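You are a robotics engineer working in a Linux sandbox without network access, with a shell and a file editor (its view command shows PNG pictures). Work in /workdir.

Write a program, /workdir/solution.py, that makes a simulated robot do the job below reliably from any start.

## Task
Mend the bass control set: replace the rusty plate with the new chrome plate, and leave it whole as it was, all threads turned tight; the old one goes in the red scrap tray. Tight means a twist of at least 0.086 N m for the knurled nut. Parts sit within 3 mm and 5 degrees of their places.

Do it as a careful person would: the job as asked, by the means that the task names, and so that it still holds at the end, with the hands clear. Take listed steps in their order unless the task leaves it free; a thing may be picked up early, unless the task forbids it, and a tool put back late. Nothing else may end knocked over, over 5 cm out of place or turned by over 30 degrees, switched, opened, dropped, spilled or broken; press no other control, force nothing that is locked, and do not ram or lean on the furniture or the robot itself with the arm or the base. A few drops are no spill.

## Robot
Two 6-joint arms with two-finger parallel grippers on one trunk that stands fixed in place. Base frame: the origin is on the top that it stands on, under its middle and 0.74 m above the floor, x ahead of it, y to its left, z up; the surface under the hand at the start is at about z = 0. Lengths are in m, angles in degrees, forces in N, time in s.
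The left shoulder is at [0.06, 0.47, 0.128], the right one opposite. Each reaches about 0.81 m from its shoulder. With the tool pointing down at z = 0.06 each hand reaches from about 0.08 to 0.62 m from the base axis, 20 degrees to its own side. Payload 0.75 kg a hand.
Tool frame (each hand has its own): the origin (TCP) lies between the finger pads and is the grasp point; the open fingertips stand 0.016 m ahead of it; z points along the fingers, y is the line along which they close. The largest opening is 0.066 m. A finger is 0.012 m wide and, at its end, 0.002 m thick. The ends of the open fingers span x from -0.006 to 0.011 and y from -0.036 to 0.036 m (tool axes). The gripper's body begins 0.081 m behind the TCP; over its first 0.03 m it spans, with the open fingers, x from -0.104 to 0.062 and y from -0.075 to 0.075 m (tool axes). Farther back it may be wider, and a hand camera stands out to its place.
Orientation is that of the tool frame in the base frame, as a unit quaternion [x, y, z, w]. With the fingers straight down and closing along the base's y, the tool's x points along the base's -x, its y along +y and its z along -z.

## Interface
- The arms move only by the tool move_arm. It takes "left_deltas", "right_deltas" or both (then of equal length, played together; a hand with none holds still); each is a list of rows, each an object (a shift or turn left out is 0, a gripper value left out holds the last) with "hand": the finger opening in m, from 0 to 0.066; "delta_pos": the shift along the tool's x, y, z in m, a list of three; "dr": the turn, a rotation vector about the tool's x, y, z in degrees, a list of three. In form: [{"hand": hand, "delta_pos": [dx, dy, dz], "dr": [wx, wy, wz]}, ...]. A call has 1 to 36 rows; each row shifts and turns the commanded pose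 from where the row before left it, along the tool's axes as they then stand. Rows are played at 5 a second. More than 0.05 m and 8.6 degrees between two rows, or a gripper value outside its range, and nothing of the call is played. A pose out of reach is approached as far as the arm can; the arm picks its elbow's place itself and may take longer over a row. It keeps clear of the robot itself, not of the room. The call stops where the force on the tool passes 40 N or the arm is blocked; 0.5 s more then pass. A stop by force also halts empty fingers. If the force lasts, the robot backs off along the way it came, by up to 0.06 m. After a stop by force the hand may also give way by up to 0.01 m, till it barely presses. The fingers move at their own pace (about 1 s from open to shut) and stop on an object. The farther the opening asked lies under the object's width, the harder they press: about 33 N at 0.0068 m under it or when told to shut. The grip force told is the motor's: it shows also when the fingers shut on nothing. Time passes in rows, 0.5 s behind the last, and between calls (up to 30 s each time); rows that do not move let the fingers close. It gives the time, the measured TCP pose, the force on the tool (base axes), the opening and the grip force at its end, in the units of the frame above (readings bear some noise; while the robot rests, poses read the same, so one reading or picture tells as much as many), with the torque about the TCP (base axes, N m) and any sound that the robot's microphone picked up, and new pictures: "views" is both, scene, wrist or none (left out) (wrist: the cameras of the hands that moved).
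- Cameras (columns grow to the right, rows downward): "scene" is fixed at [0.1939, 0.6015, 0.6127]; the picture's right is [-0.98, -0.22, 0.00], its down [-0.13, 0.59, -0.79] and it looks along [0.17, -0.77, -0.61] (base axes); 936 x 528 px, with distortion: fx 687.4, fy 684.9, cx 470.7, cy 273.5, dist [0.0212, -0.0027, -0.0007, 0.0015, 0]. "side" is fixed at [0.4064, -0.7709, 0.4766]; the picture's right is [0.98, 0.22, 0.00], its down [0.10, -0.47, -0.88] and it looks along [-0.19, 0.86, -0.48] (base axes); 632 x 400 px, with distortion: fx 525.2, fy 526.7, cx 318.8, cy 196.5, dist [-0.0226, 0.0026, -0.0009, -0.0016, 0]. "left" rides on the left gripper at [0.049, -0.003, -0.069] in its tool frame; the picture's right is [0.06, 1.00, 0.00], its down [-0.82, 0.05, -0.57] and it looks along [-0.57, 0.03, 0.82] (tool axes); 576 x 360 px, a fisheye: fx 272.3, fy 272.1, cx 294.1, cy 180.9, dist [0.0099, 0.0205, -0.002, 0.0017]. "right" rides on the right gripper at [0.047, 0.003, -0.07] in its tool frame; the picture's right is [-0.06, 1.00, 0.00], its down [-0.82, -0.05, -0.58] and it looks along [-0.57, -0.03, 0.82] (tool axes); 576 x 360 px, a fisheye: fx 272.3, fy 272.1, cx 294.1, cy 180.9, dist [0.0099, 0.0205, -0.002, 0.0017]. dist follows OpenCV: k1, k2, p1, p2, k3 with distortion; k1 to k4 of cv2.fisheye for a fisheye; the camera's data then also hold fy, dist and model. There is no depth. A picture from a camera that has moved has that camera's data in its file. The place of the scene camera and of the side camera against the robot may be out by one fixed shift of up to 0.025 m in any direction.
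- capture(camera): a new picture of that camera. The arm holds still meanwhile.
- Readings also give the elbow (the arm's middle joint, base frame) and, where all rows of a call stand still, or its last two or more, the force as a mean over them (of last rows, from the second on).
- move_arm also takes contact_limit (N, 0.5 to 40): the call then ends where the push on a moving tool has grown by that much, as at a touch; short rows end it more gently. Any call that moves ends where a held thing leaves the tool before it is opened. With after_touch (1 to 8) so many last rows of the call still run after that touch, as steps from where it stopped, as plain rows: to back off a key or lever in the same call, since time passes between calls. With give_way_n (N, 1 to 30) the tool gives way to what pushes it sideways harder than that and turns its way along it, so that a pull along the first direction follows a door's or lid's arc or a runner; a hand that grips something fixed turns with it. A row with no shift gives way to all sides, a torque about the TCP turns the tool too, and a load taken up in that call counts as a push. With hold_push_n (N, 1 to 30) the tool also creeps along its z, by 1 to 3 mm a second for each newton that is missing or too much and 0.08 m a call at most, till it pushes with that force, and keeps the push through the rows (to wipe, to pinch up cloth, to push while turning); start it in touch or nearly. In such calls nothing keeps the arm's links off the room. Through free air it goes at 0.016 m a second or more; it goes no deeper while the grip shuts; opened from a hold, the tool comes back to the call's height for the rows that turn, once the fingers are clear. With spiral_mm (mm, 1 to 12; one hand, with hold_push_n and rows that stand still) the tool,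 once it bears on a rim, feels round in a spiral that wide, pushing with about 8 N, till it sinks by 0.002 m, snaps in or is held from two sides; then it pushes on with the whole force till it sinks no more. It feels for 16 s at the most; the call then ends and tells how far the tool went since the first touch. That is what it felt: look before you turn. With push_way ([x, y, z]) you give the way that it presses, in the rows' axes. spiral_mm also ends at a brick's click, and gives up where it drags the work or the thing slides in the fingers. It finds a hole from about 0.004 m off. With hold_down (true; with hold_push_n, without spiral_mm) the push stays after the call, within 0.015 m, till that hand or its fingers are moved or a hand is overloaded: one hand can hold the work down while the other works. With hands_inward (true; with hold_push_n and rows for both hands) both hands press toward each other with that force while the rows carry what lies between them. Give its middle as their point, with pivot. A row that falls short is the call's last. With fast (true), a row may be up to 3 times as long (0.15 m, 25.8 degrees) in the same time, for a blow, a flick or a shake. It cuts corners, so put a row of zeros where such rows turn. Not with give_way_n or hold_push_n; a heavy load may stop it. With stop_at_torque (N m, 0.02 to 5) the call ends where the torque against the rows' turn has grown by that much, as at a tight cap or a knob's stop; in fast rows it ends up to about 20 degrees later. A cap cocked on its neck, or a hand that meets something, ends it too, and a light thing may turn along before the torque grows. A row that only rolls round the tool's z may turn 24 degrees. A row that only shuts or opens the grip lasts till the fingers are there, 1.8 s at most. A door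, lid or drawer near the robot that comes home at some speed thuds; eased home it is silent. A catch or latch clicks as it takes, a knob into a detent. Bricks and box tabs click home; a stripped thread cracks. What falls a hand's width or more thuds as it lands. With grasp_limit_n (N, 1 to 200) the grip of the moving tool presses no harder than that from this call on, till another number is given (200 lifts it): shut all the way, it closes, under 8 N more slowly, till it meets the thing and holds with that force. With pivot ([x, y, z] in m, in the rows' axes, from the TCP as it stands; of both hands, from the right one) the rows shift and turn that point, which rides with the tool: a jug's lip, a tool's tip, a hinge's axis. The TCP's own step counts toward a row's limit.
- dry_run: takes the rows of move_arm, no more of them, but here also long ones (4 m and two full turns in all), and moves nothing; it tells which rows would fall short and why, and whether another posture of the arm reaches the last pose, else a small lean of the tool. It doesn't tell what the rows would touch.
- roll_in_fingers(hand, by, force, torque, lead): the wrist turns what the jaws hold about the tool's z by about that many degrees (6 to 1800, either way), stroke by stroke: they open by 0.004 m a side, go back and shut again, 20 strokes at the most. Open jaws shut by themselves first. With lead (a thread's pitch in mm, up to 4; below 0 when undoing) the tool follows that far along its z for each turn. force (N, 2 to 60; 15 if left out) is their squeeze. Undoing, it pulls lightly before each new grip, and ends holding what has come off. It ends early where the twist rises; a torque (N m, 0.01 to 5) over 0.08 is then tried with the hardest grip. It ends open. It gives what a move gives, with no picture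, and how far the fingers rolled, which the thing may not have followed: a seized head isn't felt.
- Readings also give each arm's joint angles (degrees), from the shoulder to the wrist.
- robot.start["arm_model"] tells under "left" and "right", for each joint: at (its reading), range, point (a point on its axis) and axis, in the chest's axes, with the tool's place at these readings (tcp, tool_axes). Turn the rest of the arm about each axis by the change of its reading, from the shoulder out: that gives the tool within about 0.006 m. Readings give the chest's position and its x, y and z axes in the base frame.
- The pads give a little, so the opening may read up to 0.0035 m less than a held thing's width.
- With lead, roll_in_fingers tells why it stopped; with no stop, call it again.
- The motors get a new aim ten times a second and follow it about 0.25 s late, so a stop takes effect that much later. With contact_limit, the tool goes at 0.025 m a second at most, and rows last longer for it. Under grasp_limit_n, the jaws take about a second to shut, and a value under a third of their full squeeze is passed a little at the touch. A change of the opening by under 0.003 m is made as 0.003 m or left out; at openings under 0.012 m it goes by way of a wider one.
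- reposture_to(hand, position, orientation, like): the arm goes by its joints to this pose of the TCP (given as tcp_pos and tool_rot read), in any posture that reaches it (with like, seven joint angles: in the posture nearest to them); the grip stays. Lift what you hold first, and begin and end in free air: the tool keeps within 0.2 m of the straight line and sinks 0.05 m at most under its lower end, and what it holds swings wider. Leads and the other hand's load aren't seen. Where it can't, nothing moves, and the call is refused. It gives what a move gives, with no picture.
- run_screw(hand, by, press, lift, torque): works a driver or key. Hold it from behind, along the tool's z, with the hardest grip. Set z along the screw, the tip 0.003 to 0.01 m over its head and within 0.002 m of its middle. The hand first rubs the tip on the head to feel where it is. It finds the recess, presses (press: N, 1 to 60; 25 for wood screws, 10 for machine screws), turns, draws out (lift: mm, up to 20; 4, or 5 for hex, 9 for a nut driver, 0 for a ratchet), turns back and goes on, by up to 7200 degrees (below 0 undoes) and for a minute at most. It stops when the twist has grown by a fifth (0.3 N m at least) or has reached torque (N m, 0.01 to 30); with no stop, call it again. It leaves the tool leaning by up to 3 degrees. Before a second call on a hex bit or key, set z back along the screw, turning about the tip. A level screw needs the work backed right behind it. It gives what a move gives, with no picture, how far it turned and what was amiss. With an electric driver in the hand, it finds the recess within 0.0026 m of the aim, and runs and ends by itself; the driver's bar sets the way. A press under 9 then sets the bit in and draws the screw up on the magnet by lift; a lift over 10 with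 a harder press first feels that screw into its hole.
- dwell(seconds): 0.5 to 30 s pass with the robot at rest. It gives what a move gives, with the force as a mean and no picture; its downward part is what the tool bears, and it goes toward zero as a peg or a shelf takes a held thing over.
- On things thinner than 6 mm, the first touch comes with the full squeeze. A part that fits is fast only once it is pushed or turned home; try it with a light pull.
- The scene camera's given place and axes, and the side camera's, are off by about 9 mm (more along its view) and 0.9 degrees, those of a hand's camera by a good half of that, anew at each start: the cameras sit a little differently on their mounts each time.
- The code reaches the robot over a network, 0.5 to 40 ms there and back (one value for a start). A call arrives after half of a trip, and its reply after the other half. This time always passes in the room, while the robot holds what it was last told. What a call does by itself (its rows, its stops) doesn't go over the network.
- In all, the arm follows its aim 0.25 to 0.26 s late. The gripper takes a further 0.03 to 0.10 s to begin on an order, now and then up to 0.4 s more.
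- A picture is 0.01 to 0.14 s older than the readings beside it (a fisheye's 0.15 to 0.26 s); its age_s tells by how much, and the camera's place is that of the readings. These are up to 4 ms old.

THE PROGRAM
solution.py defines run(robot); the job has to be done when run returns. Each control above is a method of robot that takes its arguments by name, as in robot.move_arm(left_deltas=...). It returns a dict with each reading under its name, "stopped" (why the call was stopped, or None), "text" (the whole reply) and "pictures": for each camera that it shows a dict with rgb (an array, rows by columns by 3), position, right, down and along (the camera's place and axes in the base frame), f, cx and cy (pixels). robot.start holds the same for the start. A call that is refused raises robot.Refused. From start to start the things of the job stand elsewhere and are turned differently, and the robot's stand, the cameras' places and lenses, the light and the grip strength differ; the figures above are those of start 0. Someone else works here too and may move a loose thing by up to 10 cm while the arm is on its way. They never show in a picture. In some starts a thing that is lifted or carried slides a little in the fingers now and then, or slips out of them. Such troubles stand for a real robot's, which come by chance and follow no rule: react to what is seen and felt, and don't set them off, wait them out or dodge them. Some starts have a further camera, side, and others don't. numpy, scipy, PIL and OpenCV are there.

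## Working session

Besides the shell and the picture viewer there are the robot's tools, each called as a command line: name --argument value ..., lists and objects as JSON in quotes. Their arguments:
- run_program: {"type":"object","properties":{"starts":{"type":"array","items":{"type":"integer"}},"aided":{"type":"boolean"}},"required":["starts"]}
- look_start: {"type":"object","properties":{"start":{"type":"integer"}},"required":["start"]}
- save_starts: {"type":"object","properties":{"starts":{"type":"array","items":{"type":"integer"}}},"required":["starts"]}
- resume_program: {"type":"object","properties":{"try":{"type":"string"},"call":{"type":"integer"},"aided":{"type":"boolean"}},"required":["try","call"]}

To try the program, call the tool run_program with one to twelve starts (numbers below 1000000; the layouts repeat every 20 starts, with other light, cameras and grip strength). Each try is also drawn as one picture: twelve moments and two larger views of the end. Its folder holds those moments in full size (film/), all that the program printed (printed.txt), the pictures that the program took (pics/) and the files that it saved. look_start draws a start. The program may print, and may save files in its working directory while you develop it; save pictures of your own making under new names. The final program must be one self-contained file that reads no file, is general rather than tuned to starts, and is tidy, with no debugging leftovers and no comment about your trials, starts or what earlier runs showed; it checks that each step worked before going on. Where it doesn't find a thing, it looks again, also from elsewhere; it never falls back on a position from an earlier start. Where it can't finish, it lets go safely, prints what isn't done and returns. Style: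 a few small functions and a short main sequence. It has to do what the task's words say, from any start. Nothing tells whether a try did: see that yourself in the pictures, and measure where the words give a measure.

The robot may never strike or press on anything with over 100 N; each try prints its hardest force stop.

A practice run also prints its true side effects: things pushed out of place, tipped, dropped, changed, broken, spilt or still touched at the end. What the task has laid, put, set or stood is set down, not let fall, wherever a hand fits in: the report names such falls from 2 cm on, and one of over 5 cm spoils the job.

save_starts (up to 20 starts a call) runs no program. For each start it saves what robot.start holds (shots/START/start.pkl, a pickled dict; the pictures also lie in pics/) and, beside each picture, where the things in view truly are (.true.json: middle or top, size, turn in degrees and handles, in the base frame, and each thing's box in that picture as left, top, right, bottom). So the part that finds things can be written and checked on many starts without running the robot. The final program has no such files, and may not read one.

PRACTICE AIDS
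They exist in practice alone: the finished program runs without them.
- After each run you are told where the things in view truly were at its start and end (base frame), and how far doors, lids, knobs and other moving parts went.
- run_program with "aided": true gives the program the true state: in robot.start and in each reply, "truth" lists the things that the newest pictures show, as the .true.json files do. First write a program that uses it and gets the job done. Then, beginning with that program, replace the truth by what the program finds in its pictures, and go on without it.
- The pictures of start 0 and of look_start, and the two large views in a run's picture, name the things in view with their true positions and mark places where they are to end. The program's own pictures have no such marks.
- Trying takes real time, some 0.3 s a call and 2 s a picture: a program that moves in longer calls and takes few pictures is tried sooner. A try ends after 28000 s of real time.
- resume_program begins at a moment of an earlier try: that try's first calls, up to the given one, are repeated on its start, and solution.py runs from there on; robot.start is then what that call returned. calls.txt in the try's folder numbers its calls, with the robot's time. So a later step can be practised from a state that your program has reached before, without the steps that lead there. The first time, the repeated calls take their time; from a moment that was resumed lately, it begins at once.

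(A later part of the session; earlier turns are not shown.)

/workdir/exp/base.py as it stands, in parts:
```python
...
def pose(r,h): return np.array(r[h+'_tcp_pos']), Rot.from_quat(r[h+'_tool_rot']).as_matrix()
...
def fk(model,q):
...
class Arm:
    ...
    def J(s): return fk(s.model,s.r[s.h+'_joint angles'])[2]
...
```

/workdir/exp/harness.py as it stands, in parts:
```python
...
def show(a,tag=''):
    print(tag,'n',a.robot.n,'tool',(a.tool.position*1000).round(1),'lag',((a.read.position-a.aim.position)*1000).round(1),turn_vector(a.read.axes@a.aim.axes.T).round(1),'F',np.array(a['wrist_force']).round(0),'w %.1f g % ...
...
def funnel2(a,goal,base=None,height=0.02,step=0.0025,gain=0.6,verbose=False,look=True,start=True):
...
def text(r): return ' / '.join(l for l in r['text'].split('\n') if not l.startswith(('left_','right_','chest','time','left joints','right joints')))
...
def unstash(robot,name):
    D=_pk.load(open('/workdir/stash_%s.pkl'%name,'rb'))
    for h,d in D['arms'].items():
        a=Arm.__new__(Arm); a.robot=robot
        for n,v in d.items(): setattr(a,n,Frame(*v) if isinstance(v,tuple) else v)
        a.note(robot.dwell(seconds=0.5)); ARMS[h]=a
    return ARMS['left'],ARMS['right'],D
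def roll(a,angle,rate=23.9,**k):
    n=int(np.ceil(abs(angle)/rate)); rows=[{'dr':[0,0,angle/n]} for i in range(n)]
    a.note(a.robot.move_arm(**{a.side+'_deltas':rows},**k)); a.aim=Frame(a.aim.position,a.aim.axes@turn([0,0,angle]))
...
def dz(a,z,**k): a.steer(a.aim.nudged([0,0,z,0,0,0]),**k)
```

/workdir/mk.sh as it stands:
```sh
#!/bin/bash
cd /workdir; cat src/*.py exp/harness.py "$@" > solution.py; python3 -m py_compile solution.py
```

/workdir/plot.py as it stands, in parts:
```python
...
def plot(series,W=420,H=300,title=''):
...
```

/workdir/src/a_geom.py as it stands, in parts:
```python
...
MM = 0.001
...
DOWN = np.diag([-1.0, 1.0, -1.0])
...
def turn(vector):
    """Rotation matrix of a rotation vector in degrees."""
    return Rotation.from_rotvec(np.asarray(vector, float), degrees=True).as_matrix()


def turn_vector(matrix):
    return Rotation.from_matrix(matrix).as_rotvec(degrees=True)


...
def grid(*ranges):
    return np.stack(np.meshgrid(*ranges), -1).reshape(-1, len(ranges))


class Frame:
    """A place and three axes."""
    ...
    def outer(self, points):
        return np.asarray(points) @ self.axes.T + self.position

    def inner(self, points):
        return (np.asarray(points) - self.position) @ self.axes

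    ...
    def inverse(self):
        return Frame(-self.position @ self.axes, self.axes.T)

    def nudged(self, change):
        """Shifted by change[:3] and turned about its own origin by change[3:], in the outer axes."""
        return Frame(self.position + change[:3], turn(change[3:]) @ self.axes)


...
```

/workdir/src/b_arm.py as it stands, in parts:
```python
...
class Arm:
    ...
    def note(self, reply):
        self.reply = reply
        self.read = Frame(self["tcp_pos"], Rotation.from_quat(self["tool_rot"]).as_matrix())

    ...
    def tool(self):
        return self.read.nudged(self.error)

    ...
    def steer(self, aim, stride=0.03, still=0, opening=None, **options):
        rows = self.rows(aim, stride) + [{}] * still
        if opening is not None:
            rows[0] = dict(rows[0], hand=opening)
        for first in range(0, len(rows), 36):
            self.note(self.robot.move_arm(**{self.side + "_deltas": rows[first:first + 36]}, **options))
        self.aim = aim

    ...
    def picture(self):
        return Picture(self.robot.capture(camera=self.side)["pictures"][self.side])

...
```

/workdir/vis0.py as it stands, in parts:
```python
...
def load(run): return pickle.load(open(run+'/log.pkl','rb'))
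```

View /workdir/pics/m.png

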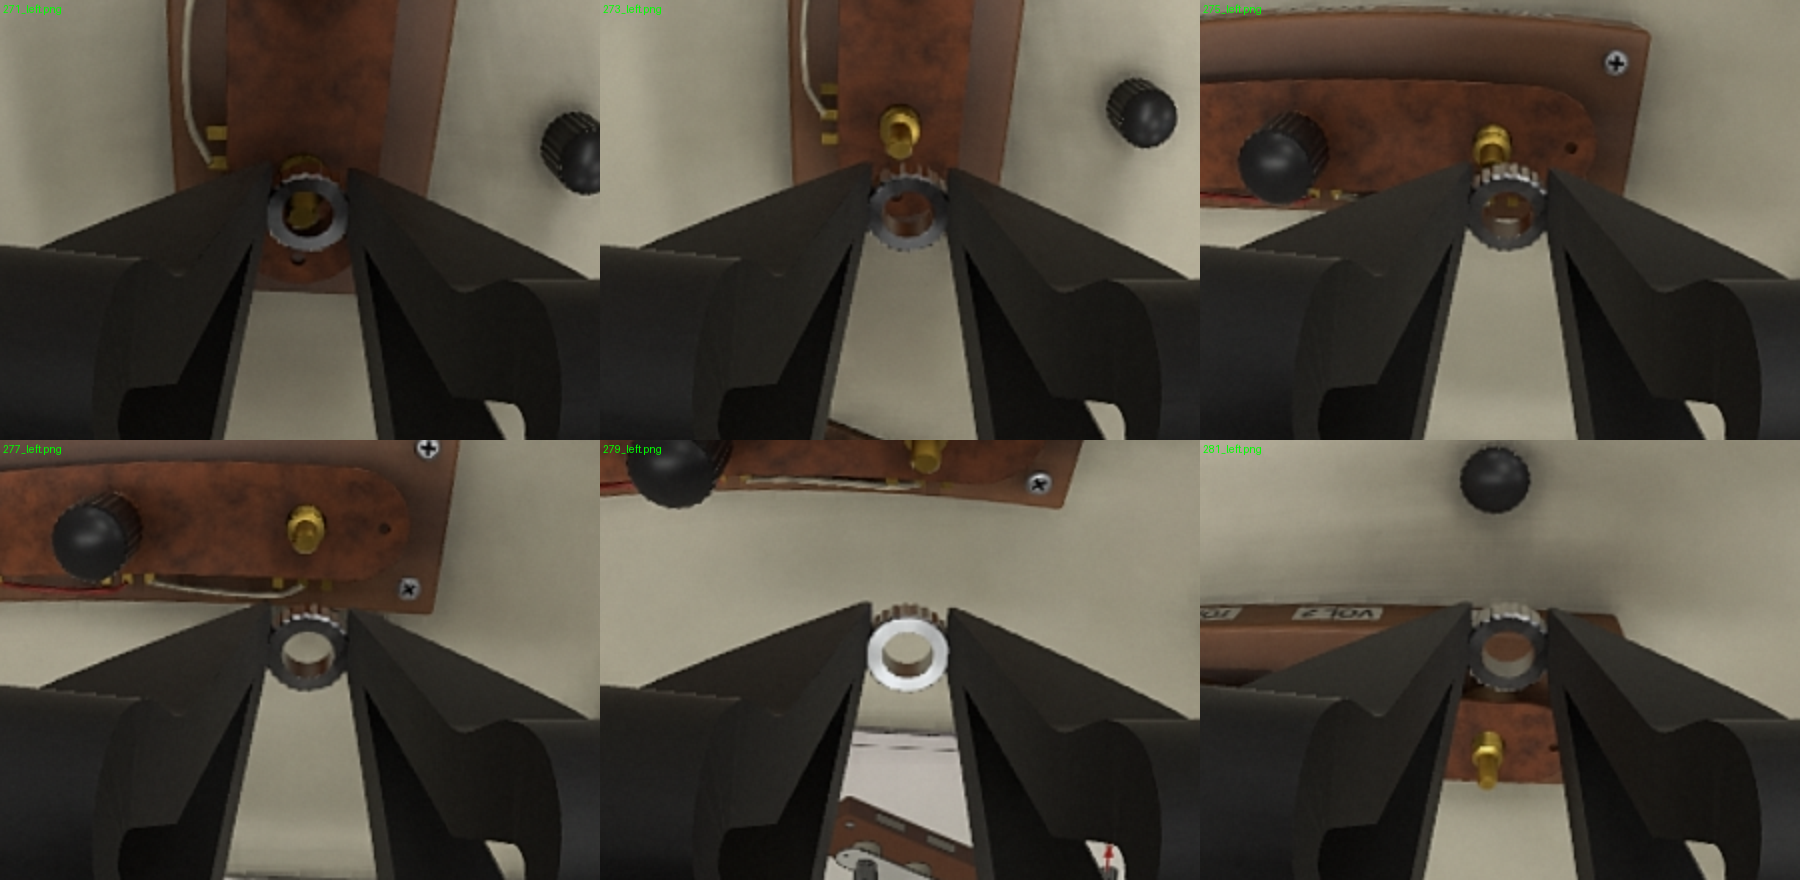

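```bash
cd /workdir && cat > exp/m5.py <<'E'
def main(robot):
    L,R,D=unstash(robot,'nutoff'); a=L; base=Frame(D['base'],np.eye(3)); pot=base.outer([0,0.052,0])
    u=np.array([0.5,-0.866,0])
    for off in ([0.0015,0,0],[0,0.002,0],[0,0,0]):
        print('offset',off,funnel2(a,Frame(pot+[0.0003,-0.0003,0.076]+off,DOWN),base))
        for i in range(12):
            dz(a,-0.002); print('   ',((a.tool.position-pot)*1000).round(1),np.array(a['wrist_force']).round(0),text(a.reply))
            if a['wrist_force'][2]>9: break
        a.picture()
        if any(off): dz(a,0.05,stride=0.005)
    a.steer(a.aim.nudged(np.r_[u*0.002+[0,0,0.004],-0.8,-0.5,0])); show(a,'relax')
    roll(a,-90); show(a,'back')
    for i in range(17):
        a.steer(a.aim,opening=0.0,still=1)
        roll(a,180); a.note(robot.dwell(seconds=0.5)); print(i,((a.tool.position-pot)*1000).round(1),turn_vector(a.aim.axes.T@a.read.axes)[2].round(2),a['torque'][2],a['wrist_force'][2],a['gripper_width'],text(a.reply))
        a.steer(a.aim,opening=0.026,still=1)
        roll(a,-180)
        if i<13: dz(a,-0.00035)
    a.picture()
    dz(a,0.05); a.picture()
E
./mk.sh exp/m5.py
```

```text
(no output)
```

resume_program --try "runs/012_start4" --call 239 --aided true

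```text
start 4: the program ran to its end; ended at 462 s after 178 calls; force stops 0; side effects: none; picture: runs/013_start4/film.png
truly, at the start (base frame, m): chrome plate middle [0.296, 0.291, 0.019], turned -29.0 degrees; knurled nut middle [0.266, 0.112, 0.039], turned -90.0 degrees; dome knob middle [0.266, 0.112, 0.053], turned -90.0 degrees; knurled nut middle [0.266, 0.06, 0.039], turned -90.0 degrees; dome knob middle [0.266, 0.06, 0.053], turned -90.0 degrees; knurled nut middle [0.266, 0.008, 0.039], turned -90.0 degrees; dome knob middle [0.266, 0.008, 0.053], turned -90.0 degrees; rusty plate middle [0.266, 0.06, 0.035], turned -90.0 degrees; red scrap tray top [0.298, -0.105, 0.004], turned 82.0 degrees; scrap tray middle [0.298, -0.105, 0.014], turned 82.0 degrees; plate rest middle [0.296, 0.291, 0.009], turned -119.0 degrees; leaflet middle [0.549, 0.128, 0.133], turned -90.0 degrees; keeper bar middle [0.306, -0.38, 0.018], turned -90.0 degrees; keeper bar middle [0.251, -0.38, 0.018], turned -90.0 degrees; ribbed board middle [0.251, -0.38, 0.007], turned -90.0 degrees; ferrite bar middle [0.196, -0.38, 0.018], turned -90.0 degrees
truly, at the end (base frame, m): chrome plate middle [0.296, 0.291, 0.019], turned -29.0 degrees; knurled nut middle [0.266, 0.112, 0.042], turned -49.0 degrees; dome knob middle [0.188, 0.111, 0.009], turned -91.0 degrees; knurled nut middle [0.266, 0.06, 0.039], turned -90.0 degrees; dome knob middle [0.266, 0.06, 0.053], turned -90.0 degrees; knurled nut middle [0.266, 0.008, 0.039], turned -90.0 degrees; dome knob middle [0.266, 0.008, 0.053], turned -90.0 degrees; rusty plate middle [0.266, 0.06, 0.035], turned -90.0 degrees; plate rest middle [0.296, 0.291, 0.009], turned -119.0 degrees; scrap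 tray middle [0.298, -0.105, 0.014], turned 82.0 degrees; keeper bar middle [0.251, -0.38, 0.018], turned -90.0 degrees; keeper bar middle [0.306, -0.38, 0.018], turned -90.0 degrees; ferrite bar middle [0.196, -0.38, 0.018], turned -90.0 degrees; ribbed board middle [0.251, -0.38, 0.007], turned -90.0 degrees; leaflet middle [0.549, 0.128, 0.133], turned -90.0 degrees; pickup shell middle [0.311, -0.56, 0.011], turned -90.0 degrees
offset [0.0015, 0, 0] (array([-0.47, -0.59,  0.32]), array([ 0.2 ,  0.51, -0.5 ]))
    [ 2.4 -0.1 74. ] [ 2. -1.  3.] 
    [ 2.3  0.3 73.5] [ 1. -2.  8.] 
    [ 2.4 -0.  73.4] [ 1. -1.  9.] 
offset [0, 0.002, 0] (array([-0.37,  0.94,  0.02]), array([0.26, 0.43, 0.22]))
    [ 0.4  1.1 74.2] [ 1. -1.  4.] 
    [ 0.1  1.4 72.2] [ 0. -0.  4.] 
    [-0.2  1.8 70.3] [ 2. -0.  4.] 
    [ 0.2  1.5 68.4] [ 2. -0.  4.] 
    [ 0.1  1.6 65.6] [ 1. -1.  3.] 
    [ 0.2  1.3 63.4] [ 0. -1.  4.] 
    [-0.5  0.2 62. ] [-0. -0.  4.] 
    [-0.2  0.2 60.3] [ 2. -2.  5.] 
    [-0.2  0.2 60.3] [ 1. -1.  9.] 
offset [0, 0, 0] (array([-0.45,  0.05, -0.26]), array([0.34, 0.19, 0.11]))
    [ 0.6  0.  74.3] [-0. -1.  4.] 
    [ 0.6  0.1 72.1] [ 0. -1.  3.] 
    [ 0.7  0.1 70.2] [ 0. -1.  4.] 
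    [ 1.   0.  67.5] [-2.  0.  3.] 
    [ 1.2 -0.7 66.5] [ 0. -2.  4.] 
    [ 1.2 -0.3 64. ] [-0. -2.  4.] 
    [ 0.9  0.  62.4] [-0. -2.  4.] 
    [ 0.  -0.4 59.9] [-1.  1.  5.] 
    [ 0.  -0.4 59.9] [ 0. -1. 10.] 
relax n 76 tool [266.  111.6  59.9] lag [ 1.  -4.4  5. ] [ 0.6  0.1 -0.1] F [-1.  1.  6.] w 14.5 g 33 
back n 77 tool [259.4 103.2  59.6] lag [ -5.6 -12.8   4.7] [-1.  -0.  -1.8] F [-1.  2. -0.] w 0.0 g 26 stopped in row 4 (left hand): the held thing left the tool; the commanded pose is now the measured one
0 [-10.1  -9.4  59.7] 1.54 0.17 2.6 0.0 
1 [ -9.4 -10.4  60.1] 1.79 0.21 1.1 0.0 
2 [ -9.2 -10.3  60.2] 1.79 0.17 2.2 0.0 
3 [ -9.1 -10.3  60.1] 1.46 0.15 1.5 0.0 
4 [ -8.9 -10.8  59.7] 1.79 0.12 3.5 0.0 
5 [ -9.  -10.4  60. ] 1.79 0.11 2.0 0.0 
6 [ -9.9 -10.1  59.3] 1.79 0.16 0.8 0.0 
7 [-9.5 -9.8 59.3] 1.79 0.18 3.8 0.0 
8 [ -9.4 -10.8  59.1] 1.79 0.11 1.7 0.0 
9 [ -9.6 -10.6  58.8] 1.79 0.16 5.1 0.0 
10 [-9.7 -9.9 58.4] 1.62 0.19 3.2 0.0 
11 [ -9.4 -10.3  58.4] 1.63 0.18 3.7 0.0 
12 [ -9.9 -11.2  57.8] 1.79 0.18 4.2 0.0 
13 [-10.1 -10.   57.7] 1.79 0.11 2.8 0.0 
14 [ -9.7 -10.8  57.7] 1.79 0.15 2.0 0.0 
15 [-10.1 -11.4  56.9] 1.79 0.12 3.0 0.0 
16 [-10.  -10.4  57.3] 1.79 0.14 1.6 0.0
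```

```bash
cd /workdir && head -30 runs/013*/printed.txt
```

```text
offset [0.0015, 0, 0] (array([-0.47, -0.59,  0.32]), array([ 0.2 ,  0.51, -0.5 ]))
    [ 2.4 -0.1 74. ] [ 2. -1.  3.] 
    [ 2.3  0.3 73.5] [ 1. -2.  8.] 
    [ 2.4 -0.  73.4] [ 1. -1.  9.] 
offset [0, 0.002, 0] (array([-0.37,  0.94,  0.02]), array([0.26, 0.43, 0.22]))
    [ 0.4  1.1 74.2] [ 1. -1.  4.] 
    [ 0.1  1.4 72.2] [ 0. -0.  4.] 
    [-0.2  1.8 70.3] [ 2. -0.  4.] 
    [ 0.2  1.5 68.4] [ 2. -0.  4.] 
    [ 0.1  1.6 65.6] [ 1. -1.  3.] 
    [ 0.2  1.3 63.4] [ 0. -1.  4.] 
    [-0.5  0.2 62. ] [-0. -0.  4.] 
    [-0.2  0.2 60.3] [ 2. -2.  5.] 
    [-0.2  0.2 60.3] [ 1. -1.  9.] 
offset [0, 0, 0] (array([-0.45,  0.05, -0.26]), array([0.34, 0.19, 0.11]))
    [ 0.6  0.  74.3] [-0. -1.  4.] 
    [ 0.6  0.1 72.1] [ 0. -1.  3.] 
    [ 0.7  0.1 70.2] [ 0. -1.  4.] 
    [ 1.   0.  67.5] [-2.  0.  3.] 
    [ 1.2 -0.7 66.5] [ 0. -2.  4.] 
    [ 1.2 -0.3 64. ] [-0. -2.  4.] 
    [ 0.9  0.  62.4] [-0. -2.  4.] 
    [ 0.  -0.4 59.9] [-1.  1.  5.] 
    [ 0.  -0.4 59.9] [ 0. -1. 10.] 
relax n 76 tool [266.  111.6  59.9] lag [ 1.  -4.4  5. ] [ 0.6  0.1 -0.1] F [-1.  1.  6.] w 14.5 g 33 
back n 77 tool [259.4 103.2  59.6] lag [ -5.6 -12.8   4.7] [-1.  -0.  -1.8] F [-1.  2. -0.] w 0.0 g 26 stopped in row 4 (left hand): the held thing left the tool; the commanded pose is now the measured one
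0 [-10.1  -9.4  59.7] 1.54 0.17 2.6 0.0 
1 [ -9.4 -10.4  60.1] 1.79 0.21 1.1 0.0 
2 [ -9.2 -10.3  60.2] 1.79 0.17 2.2 0.0 
3 [ -9.1 -10.3  60.1] 1.46 0.15 1.5 0.0 
```

```bash
cd /workdir && cat > exp/m6.py <<'E'
def main(robot):
    L,R,D=unstash(robot,'nut'); a=L; base=Frame(D['base'],np.eye(3)); pot=base.outer([0,0.052,0])
    u=np.array([0.5,-0.866,0])
    for x,z in ((-2,1),(-0.5,1),(1,1),(3.7,1),(6.5,1),(8,1),(9.5,1),(3.7,3),(3.7,4.5),(1,3)):
        dz(a,0.03); funnel2(a,Frame(pot+[x*MM,0,0.052+z*MM],DOWN),base,start=False)
        a.steer(a.aim.nudged(np.r_[u*0.002+[0,0,0.006],-0.8,-0.5,0]))
        p=a.tool.position-pot
        a.steer(a.aim,opening=0.0,still=8); w=a['gripper_width']; q=a.tool.position-pot
        dz(a,0.008,still=10)
        print(x,z,(p*1000).round(1),(q*1000).round(1),w,a['grasp_force'],'pull',((a.tool.position-pot)*1000).round(1),a['mean force'],a['gripper_width'],text(a.reply))
        dz(a,-0.008); a.steer(a.aim,opening=0.03,still=3)
        if a.reply['stopped']: a.aim=a.read
    for k in ({'pivot':[0.003,0,0]},):
        try: a.note(robot.move_arm(left_deltas=[{'dr':[0,0,23.9]}]*3,**k)); show(a); print(a.reply['time'],a['joint angles'])
        except robot.Refused as e: print(e)
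E
./mk.sh exp/m6.py
```

```text
(no output)
```

resume_program --try "runs/010_start4" --call 155 --aided true

```text
start 4: the program ran to its end; ended at 315 s after 177 calls; force stops 0; side effects: none; picture: runs/014_start4/film.png
truly, at the start (base frame, m): chrome plate middle [0.296, 0.291, 0.019], turned -29.0 degrees; knurled nut middle [0.266, 0.112, 0.039], turned -90.0 degrees; dome knob middle [0.266, 0.112, 0.053], turned -90.0 degrees; knurled nut middle [0.266, 0.06, 0.039], turned -90.0 degrees; dome knob middle [0.266, 0.06, 0.053], turned -90.0 degrees; knurled nut middle [0.266, 0.008, 0.039], turned -90.0 degrees; dome knob middle [0.266, 0.008, 0.053], turned -90.0 degrees; rusty plate middle [0.266, 0.06, 0.035], turned -90.0 degrees; red scrap tray top [0.298, -0.105, 0.004], turned 82.0 degrees; scrap tray middle [0.298, -0.105, 0.014], turned 82.0 degrees; plate rest middle [0.296, 0.291, 0.009], turned -119.0 degrees; leaflet middle [0.549, 0.128, 0.133], turned -90.0 degrees; keeper bar middle [0.306, -0.38, 0.018], turned -90.0 degrees; keeper bar middle [0.251, -0.38, 0.018], turned -90.0 degrees; ribbed board middle [0.251, -0.38, 0.007], turned -90.0 degrees; ferrite bar middle [0.196, -0.38, 0.018], turned -90.0 degrees
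truly, at the end (base frame, m): chrome plate middle [0.296, 0.291, 0.019], turned -29.0 degrees; knurled nut middle [0.266, 0.112, 0.039], turned -23.0 degrees; dome knob middle [0.188, 0.111, 0.009], turned -91.0 degrees; knurled nut middle [0.266, 0.06, 0.039], turned -90.0 degrees; dome knob middle [0.266, 0.06, 0.053], turned -90.0 degrees; knurled nut middle [0.266, 0.008, 0.039], turned -90.0 degrees; dome knob middle [0.266, 0.008, 0.053], turned -90.0 degrees; rusty plate middle [0.266, 0.06, 0.035], turned -90.0 degrees; red scrap tray top [0.298, -0.105, 0.004], turned 82.0 degrees; plate rest middle [0.296, 0.291, 0.009], turned -119.0 degrees; scrap tray middle [0.298, -0.105, 0.014], turned 82.0 degrees; keeper bar middle [0.251, -0.38, 0.018], turned -90.0 degrees; keeper bar middle [0.306, -0.38, 0.018], turned -90.0 degrees; ferrite bar middle [0.196, -0.38, 0.018], turned -90.0 degrees; ribbed board middle [0.251, -0.38, 0.007], turned -90.0 degrees; leaflet middle [0.549, 0.128, 0.133], turned -90.0 degrees
-2 1 [-2.6 -0.1 52.6] [-2.6  0.1 52.4] 0.0154 33.3 pull [-3.1  0.1 52.5] [4.32, -5.84, -11.89] 0.0151 
-0.5 1 [ 0.  -0.3 52.4] [ 0.7  1.2 52.6] 0.0145 32.8 pull [ 0.6  1.2 52.7] [1.58, -2.53, -14.11] 0.0145 
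1 1 [ 1.7  0.4 52.6] [ 1.3  0.5 52.6] 0.0148 33.2 pull [ 1.3  0.5 52.8] [-0.62, 0.18, -14.01] 0.0148 
3.7 1 [ 4.5  0.6 52.7] [ 4.8  0.4 52.4] 0.0148 33.2 pull [ 4.7  0.4 52.7] [-1.29, 0.38, -12.3] 0.0148 
6.5 1 [ 6.3  1.2 53. ] [ 7.6  0.5 52.7] 0.0145 33.3 pull [ 7.5  0.5 52.8] [1.6, -2.62, -14.01] 0.0145 
8 1 [ 7.9  1.1 52.9] [ 8.3  0.4 52.6] 0.0145 33.0 pull [ 8.3  0.4 52.7] [1.35, -2.67, -12.04] 0.0145 
9.5 1 [ 9.7  0.2 53.2] [10.2  0.  53.2] 0.0145 32.6 pull [10.1  0.  53.3] [0.5, -1.42, -12.38] 0.0145 
3.7 3 [ 2.9 -0.2 54.7] [ 3.3  0.2 54.4] 0.0148 32.9 pull [ 3.3  0.2 54.4] [2.96, -4.11, -13.46] 0.0148 
3.7 4.5 [ 4.2 -0.7 56.1] [ 4.   0.3 54.4] 0.0148 33.1 pull [ 4.   0.3 54.4] [3.04, -5.86, -13.94] 0.0148 
1 3 [ 1.6 -0.9 54.9] [ 1.2  0.3 55.1] 0.0145 32.8 pull [ 1.2  0.3 55.1] [2.4, -2.62, -13.87] 0.0145 
 n 177 tool [265.  110.4  54.8] lag [-5.3 -5.5 -0.2] [ -0.2   2.3 -70.9] F [ 2. -2. -1.] w 29.6 g 0 
315.2 [59.4, 18.2, 0.0, 99.8, -0.1, 63.9, -16.4]
```

```bash
cd /workdir && cat >> exp/harness.py <<'E'
def proll(a,angle,px=0.003,rate=23.9,**k):
    n=int(np.ceil(abs(angle)/rate)); rows=[{'dr':[0,0,angle/n]} for i in range(n)]
    a.note(a.robot.move_arm(**{a.side+'_deltas':rows},pivot=[px,0,0],**k))
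    P=Frame([px,0,0],np.eye(3)); a.aim=a.aim@P@Frame([0,0,0],turn([0,0,angle]))@P.inverse()
def zlag(a): return turn_vector(a.read.axes.T@a.aim.axes)[2].round(2)
E
cat > exp/m7.py <<'E'
def main(robot):
    L,R,D=unstash(robot,'nut'); a=L; base=Frame(D['base'],np.eye(3)); pot=base.outer([0,0.052,0])
    u=np.array([0.5,-0.866,0])
    dz(a,0.03); funnel2(a,Frame(pot+[3*MM,0,0.053],DOWN),base,start=False)
    a.steer(a.aim.nudged(np.r_[u*0.002+[0,0,0.006],-0.8,-0.5,0]))
    def st(t): print(t,(a.tool.inner(pot+[0,0,0.036])*1000).round(1),zlag(a),a['torque'][2],np.array(a['wrist_force']).round(0),a['gripper_width'],a['joint angles'][6],text(a.reply))
    proll(a,-100); st('ready')
    for i in range(3):
        proll(a,315); st('free+'); proll(a,-315); st('free-')
    proll(a,180)
    a.steer(a.aim,opening=0.0,still=1); st('shut')
    proll(a,-30); st('undo')
    for i in range(12): proll(a,2); st('t')
    for i in range(20): proll(a,1); st('t')
    for i in range(10): proll(a,5); st('t')
E
./mk.sh exp/m7.py
```

```text
(no output)
```

resume_program --try "runs/010_start4" --call 155 --aided true

```text
start 4: the program ran to its end; ended at 203 s after 66 calls; force stops 0; side effects: cp nut0 is still touched; picture: runs/015_start4/film.png
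truly, at the start (base frame, m): chrome plate middle [0.296, 0.291, 0.019], turned -29.0 degrees; knurled nut middle [0.266, 0.112, 0.039], turned -90.0 degrees; dome knob middle [0.266, 0.112, 0.053], turned -90.0 degrees; knurled nut middle [0.266, 0.06, 0.039], turned -90.0 degrees; dome knob middle [0.266, 0.06, 0.053], turned -90.0 degrees; knurled nut middle [0.266, 0.008, 0.039], turned -90.0 degrees; dome knob middle [0.266, 0.008, 0.053], turned -90.0 degrees; rusty plate middle [0.266, 0.06, 0.035], turned -90.0 degrees; red scrap tray top [0.298, -0.105, 0.004], turned 82.0 degrees; scrap tray middle [0.298, -0.105, 0.014], turned 82.0 degrees; plate rest middle [0.296, 0.291, 0.009], turned -119.0 degrees; leaflet middle [0.549, 0.128, 0.133], turned -90.0 degrees; keeper bar middle [0.306, -0.38, 0.018], turned -90.0 degrees; keeper bar middle [0.251, -0.38, 0.018], turned -90.0 degrees; ribbed board middle [0.251, -0.38, 0.007], turned -90.0 degrees; ferrite bar middle [0.196, -0.38, 0.018], turned -90.0 degrees
truly, at the end (base frame, m): chrome plate middle [0.296, 0.291, 0.019], turned -29.0 degrees; knurled nut middle [0.266, 0.112, 0.039], turned -121.0 degrees; dome knob middle [0.188, 0.111, 0.009], turned -91.0 degrees; knurled nut middle [0.266, 0.06, 0.039], turned -90.0 degrees; dome knob middle [0.266, 0.06, 0.053], turned -90.0 degrees; knurled nut middle [0.266, 0.008, 0.039], turned -90.0 degrees; dome knob middle [0.266, 0.008, 0.053], turned -90.0 degrees; rusty plate middle [0.266, 0.06, 0.035], turned -90.0 degrees; red scrap tray top [0.298, -0.105, 0.004], turned 82.0 degrees; plate rest middle [0.296, 0.291, 0.009], turned -119.0 degrees; scrap tray middle [0.298, -0.105, 0.014], turned 82.0 degrees; keeper bar middle [0.251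, -0.38, 0.018], turned -90.0 degrees; keeper bar middle [0.306, -0.38, 0.018], turned -90.0 degrees; ferrite bar middle [0.196, -0.38, 0.018], turned -90.0 degrees; ribbed board middle [0.251, -0.38, 0.007], turned -90.0 degrees; leaflet middle [0.549, 0.128, 0.133], turned -90.0 degrees
t [-0.2  0.2 18.8] 0.16 0.15 [-5.  6. -0.] 0.0151 -26.7 
undo [-0.3  0.2 18.8] -0.84 -0.14 [-4.  5.  0.] 0.0151 2.3 
t [-0.3  0.2 18.8] 0.13 0.07 [-3.  2.  4.] 0.0151 1.3 
t [-0.3  0.3 18.8] 0.13 0.13 [-3.  2.  3.] 0.0151 -0.7 
t [-0.2  0.2 18.8] 0.02 0.15 [-3.  2.  4.] 0.0151 -2.8 
t [-0.2  0.2 18.8] 0.02 0.14 [-5.  5.  3.] 0.0151 -4.8 
t [-0.2  0.2 18.8] 0.05 0.13 [-5.  5.  3.] 0.0151 -6.8 
t [-0.2  0.2 18.8] 0.14 0.12 [-3.  4.  3.] 0.0151 -8.7 
t [-0.2  0.2 18.8] 0.07 0.13 [-2.  4.  3.] 0.0151 -10.8 
t [-0.3  0.2 18.8] 0.17 0.13 [-3.  4.  4.] 0.0151 -12.7 
t [-0.2  0.2 18.8] 0.04 0.1 [-3.  3.  3.] 0.0151 -14.8 
t [-0.2  0.2 18.8] 0.25 0.09 [-3.  3.  4.] 0.0151 -16.6 
t [-0.2  0.2 18.8] 0.37 0.11 [-3.  3.  3.] 0.0151 -18.5 
t [-0.1  0.2 18.8] 0.17 0.11 [-4.  4.  2.] 0.0151 -20.7 
t [-0.1  0.3 18.7] 0.27 0.13 [-3.  3.  2.] 0.0151 -21.6 
t [-0.1  0.2 18.7] 0.79 0.16 [-6.  9.  1.] 0.0151 -22.1 
t [-0.1  0.2 18.7] 0.32 0.13 [-2.  3.  4.] 0.0151 -23.5 
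t [-0.1  0.1 18.7] 0.1 0.14 [-2.  4.  3.] 0.0151 -24.6 
t [-0.1  0.1 18.7] 0.46 0.16 [-1.  1.  3.] 0.0151 -25.4 
t [-0.   0.1 18.7] 0.56 0.13 [-1.  1.  3.] 0.0151 -26.3 
t [-0.1  0.2 18.7] 0.34 0.18 [-1.  1.  3.] 0.0151 -27.5 
t [-0.1  0.2 18.7] 0.37 0.15 [-1.  1.  3.] 0.0151 -28.4 
t [-0.1  0.2 18.7] 0.72 0.24 [-5.  7. -0.] 0.0151 -29.1 
t [-0.1  0.1 18.7] 0.59 0.18 [-2.  1.  4.] 0.0151 -30.2 
t [-0.1  0.2 18.6] 0.45 0.18 [-1.  1.  3.] 0.0151 -31.4 
t [-0.1  0.1 18.6] 0.24 0.21 [-1.  1.  4.] 0.0151 -32.5 
t [-0.1  0.1 18.6] 0.67 0.19 [-1.  2.  4.] 0.0151 -33.2 
t [-0.1  0.2 18.6] 0.46 0.19 [-1.  1.  3.] 0.0151 -34.3 
t [-0.1  0.2 18.6] 0.24 0.2 [-1.  1.  3.] 0.0151 -35.5 
t [-0.1  0.1 18.6] 0.84 0.22 [-4.  6.  1.] 0.0151 -35.9 
t [-0.1  0.1 18.6] 0.62 0.22 [-1.  1.  4.] 0.0151 -37.2 
t [-0.   0.  18.6] 0.4 0.22 [-1.  0.  3.] 0.0151 -38.3 
t [-0.   0.1 18.6] 0.43 0.22 [ 1. -1.  4.] 0.0151 -39.4 
t [-0.1  0.  18.6] 1.18 0.29 [-4.  5.  0.] 0.0151 -39.6 
t [-0.  -0.1 18.6] 0.81 0.25 [-0. -1.  4.] 0.0151 -44.9 
t [-0.1 -0.1 18.6] 0.97 0.32 [ 1. -1.  4.] 0.0151 -49.8 
t [ 0.  -0.1 18.6] 1.11 0.39 [-2.  3.  1.] 0.0151 -54.6 
t [ 0.4 -0.  18.4] 1.11 0.38 [-1. -0.  2.] 0.0154 -59.7 
t [ 1.   0.2 18.3] 1.08 0.34 [-0. -1.  3.] 0.0157 -64.6 
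t [ 1.1  0.2 18.3] 0.7 0.29 [-2.  0.  1.] 0.0157 -70.0 
t [ 1.3  0.2 18.3] 0.31 0.23 [-2.  2. -0.] 0.0154 -75.3 
t [ 1.3  0.1 18.3] 0.58 0.18 [ 3. -5.  3.] 0.0151 -79.9 
t [ 1.6 -0.  18.1] -0.11 0.03 [ 3. -5.  4.] 0.0148 -85.6 
t [ 1.5  0.  18.1] 0.72 0.27 [ 1. -5.  3.] 0.0148 -89.8
```

```bash
cd /workdir && head -22 runs/015*/printed.txt
```

```text
ready [ 4.   4.9 16.5] -0.41 -0.09 [ 3. -3. -1.] 0.0278 152.0 
free+ [ 2.6 -0.  16.5] 0.12 0.14 [ 3. -8.  0.] 0.0278 -161.5 
free- [ 4.   5.  16.5] -0.41 -0.1 [ 5. -6.  2.] 0.0278 151.9 
free+ [ 0.3  1.7 16.4] 0.63 0.07 [ 5. -8.  0.] 0.0278 -161.4 
free- [ 4.   4.  16.4] -0.49 -0.1 [ 4. -6. -2.] 0.0278 152.2 
free+ [ 1.9  1.4 16.6] 0.85 0.15 [ 4. -8.  2.] 0.0278 -160.9 
free- [ 2.7  2.8 16.3] -0.73 -0.07 [ 4. -6. -1.] 0.0278 152.0 
shut [-0.2  0.2 18.8] 0.16 0.15 [-5.  6. -0.] 0.0151 -26.7 
undo [-0.3  0.2 18.8] -0.84 -0.14 [-4.  5.  0.] 0.0151 2.3 
t [-0.3  0.2 18.8] 0.13 0.07 [-3.  2.  4.] 0.0151 1.3 
t [-0.3  0.3 18.8] 0.13 0.13 [-3.  2.  3.] 0.0151 -0.7 
t [-0.2  0.2 18.8] 0.02 0.15 [-3.  2.  4.] 0.0151 -2.8 
t [-0.2  0.2 18.8] 0.02 0.14 [-5.  5.  3.] 0.0151 -4.8 
t [-0.2  0.2 18.8] 0.05 0.13 [-5.  5.  3.] 0.0151 -6.8 
t [-0.2  0.2 18.8] 0.14 0.12 [-3.  4.  3.] 0.0151 -8.7 
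t [-0.2  0.2 18.8] 0.07 0.13 [-2.  4.  3.] 0.0151 -10.8 
t [-0.3  0.2 18.8] 0.17 0.13 [-3.  4.  4.] 0.0151 -12.7 
t [-0.2  0.2 18.8] 0.04 0.1 [-3.  3.  3.] 0.0151 -14.8 
t [-0.2  0.2 18.8] 0.25 0.09 [-3.  3.  4.] 0.0151 -16.6 
t [-0.2  0.2 18.8] 0.37 0.11 [-3.  3.  3.] 0.0151 -18.5 
t [-0.1  0.2 18.8] 0.17 0.11 [-4.  4.  2.] 0.0151 -20.7 
t [-0.1  0.3 18.7] 0.27 0.13 [-3.  3.  2.] 0.0151 -21.6 
```

```bash
cd /workdir && cat > t_kp.py <<'E'
from vis0 import *; from plot import *
exec(open('exp/base.py').read())
D=load('runs/005_start0'); m=D['start']['arm_model']['left']
X=[];Y=[]
for l in D['log'][2:]:
    r=l['r']; p,R,J=fk(m,r['left_joint angles']); pm,Rm=pose(r,'left')
    e=np.r_[l['cp']-pm,Rot.from_matrix(l['cR']@Rm.T).as_rotvec()]
    X.append(np.linalg.solve(J,e)); Y.append(-J.T@np.r_[r['left_wrist_force'],r['left_torque']])
X=np.array(X);Y=np.array(Y)
for j in range(6):
    k=np.polyfit(X[:,j],Y[:,j],1); k2=np.polyfit(Y[:,j],X[:,j],1); print(j,k,1/k2[0],np.corrcoef(X[:,j],Y[:,j])[0,1], np.degrees(np.ptp(X[:,j])),np.ptp(Y[:,j]))
grid([plot([(np.degrees(X[:,j]),Y[:,j])],title=str(j)) for j in range(6)],3)
E
python3 t_kp.py
```

```text
0 [48.9462 -0.0943] 279.8954643972578 0.4181784541147753 0.7703969342839276 1.9336896803798918
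1 [31.7431  0.0043] 849.0500689326473 0.19335622120308457 1.9657225997975067 4.553487999205639
2 [255.7881  -0.7776] 333.2715222536652 0.8760744704031769 1.776345242766823 8.435966481286123
3 [-15.84    -0.1069] -958.6731529422465 -0.12854100600977506 0.26742781760113815 0.9520424132930019
4 [-262.6629   -0.5128] -1098.0792134640717 -0.4890829842738398 0.7136528909455825 5.886652520970792
5 [16.0937 -0.0074] 27.459744350011203 0.765561379551327 0.7791891630746552 0.2804223608937587
```

View /workdir/pics/m.png

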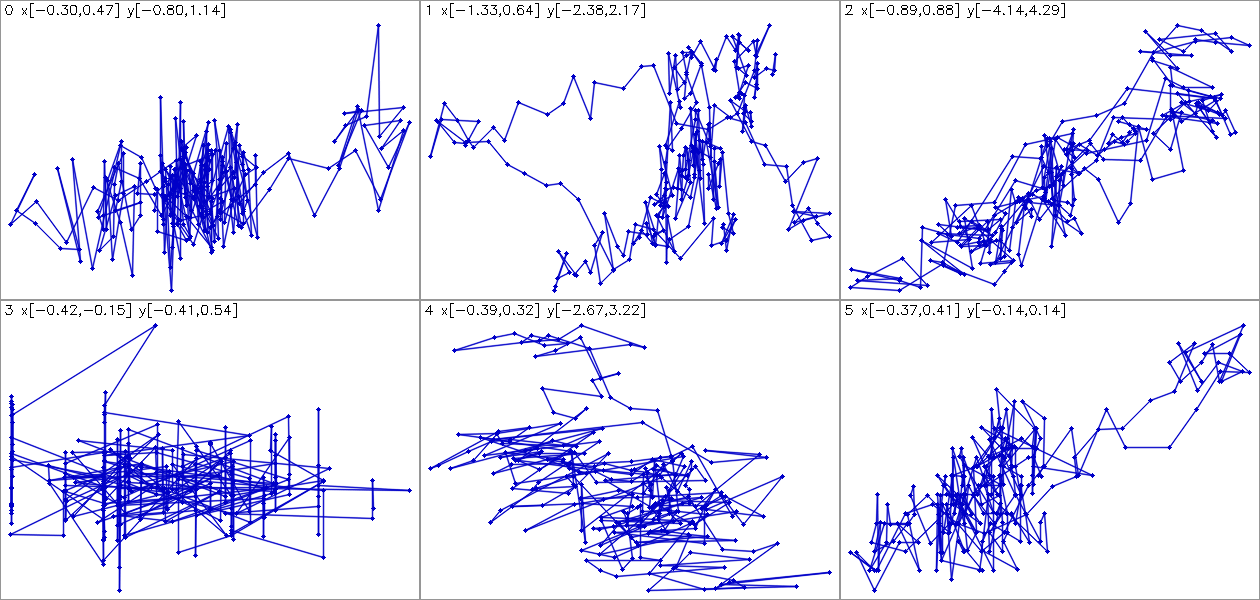

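```bash
cd /workdir && cat > t_kp.py <<'E'
from vis0 import *; from plot import *
exec(open('exp/base.py').read())
D=load('runs/005_start0'); m=D['start']['arm_model']['left']
X=[];Y=[]
for l in D['log'][2:]:
    r=l['r']; p,R,J=fk(m,r['left_joint angles']); pm,Rm=pose(r,'left')
    e=np.r_[l['cp']-pm,Rot.from_matrix(l['cR']@Rm.T).as_rotvec()]
    F=np.array(r['left_wrist_force'])
    X.append(np.linalg.solve(J,e)); Y.append(np.r_[-J.T@np.r_[F,np.cross([0,0,0.2],F)]])
    Y[-1][3:5]=F[2], np.array(r['left_torque'])@J[3:,4]
X=np.array(X);Y=np.array(Y)
for j in range(6):
    k=np.polyfit(X[:,j],Y[:,j],1); k2=np.polyfit(Y[:,j],X[:,j],1); print(j,k,1/k2[0],np.corrcoef(X[:,j],Y[:,j])[0,1], np.degrees(np.ptp(X[:,j])),np.ptp(Y[:,j]))
n=np.arange(len(X))
grid([plot([(np.degrees(X[:,j]),Y[:,j])],title=str(j)) for j in (1,2,4)]+[plot([(n,Y[:,j])],title=str(j)) for j in (1,2,3)],3)
E
python3 t_kp.py
```

```text
0 [67.9079 -0.1449] 246.4108184209599 0.5249647312087019 0.7703969342839276 2.133689680379892
1 [142.2101   0.4947] 165.26086501647302 0.9276415298334998 1.9657225997975067 4.971097486410945
2 [117.3772  -0.2732] 146.82671215807525 0.8941066986354843 1.776345242766823 3.0728339745475615
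3 [-73.7608  -0.5266] -72179.61934338922 -0.03196727410424239 0.26742781760113815 9.7
4 [-23.7793  -0.0189] -55.00621098023191 -0.6574972481462278 0.7136528909455825 0.3080624386496751
5 [-0.2318  0.0016] -27.520027116606958 -0.09177882464922645 0.7791891630746552 0.030660986659318108
```

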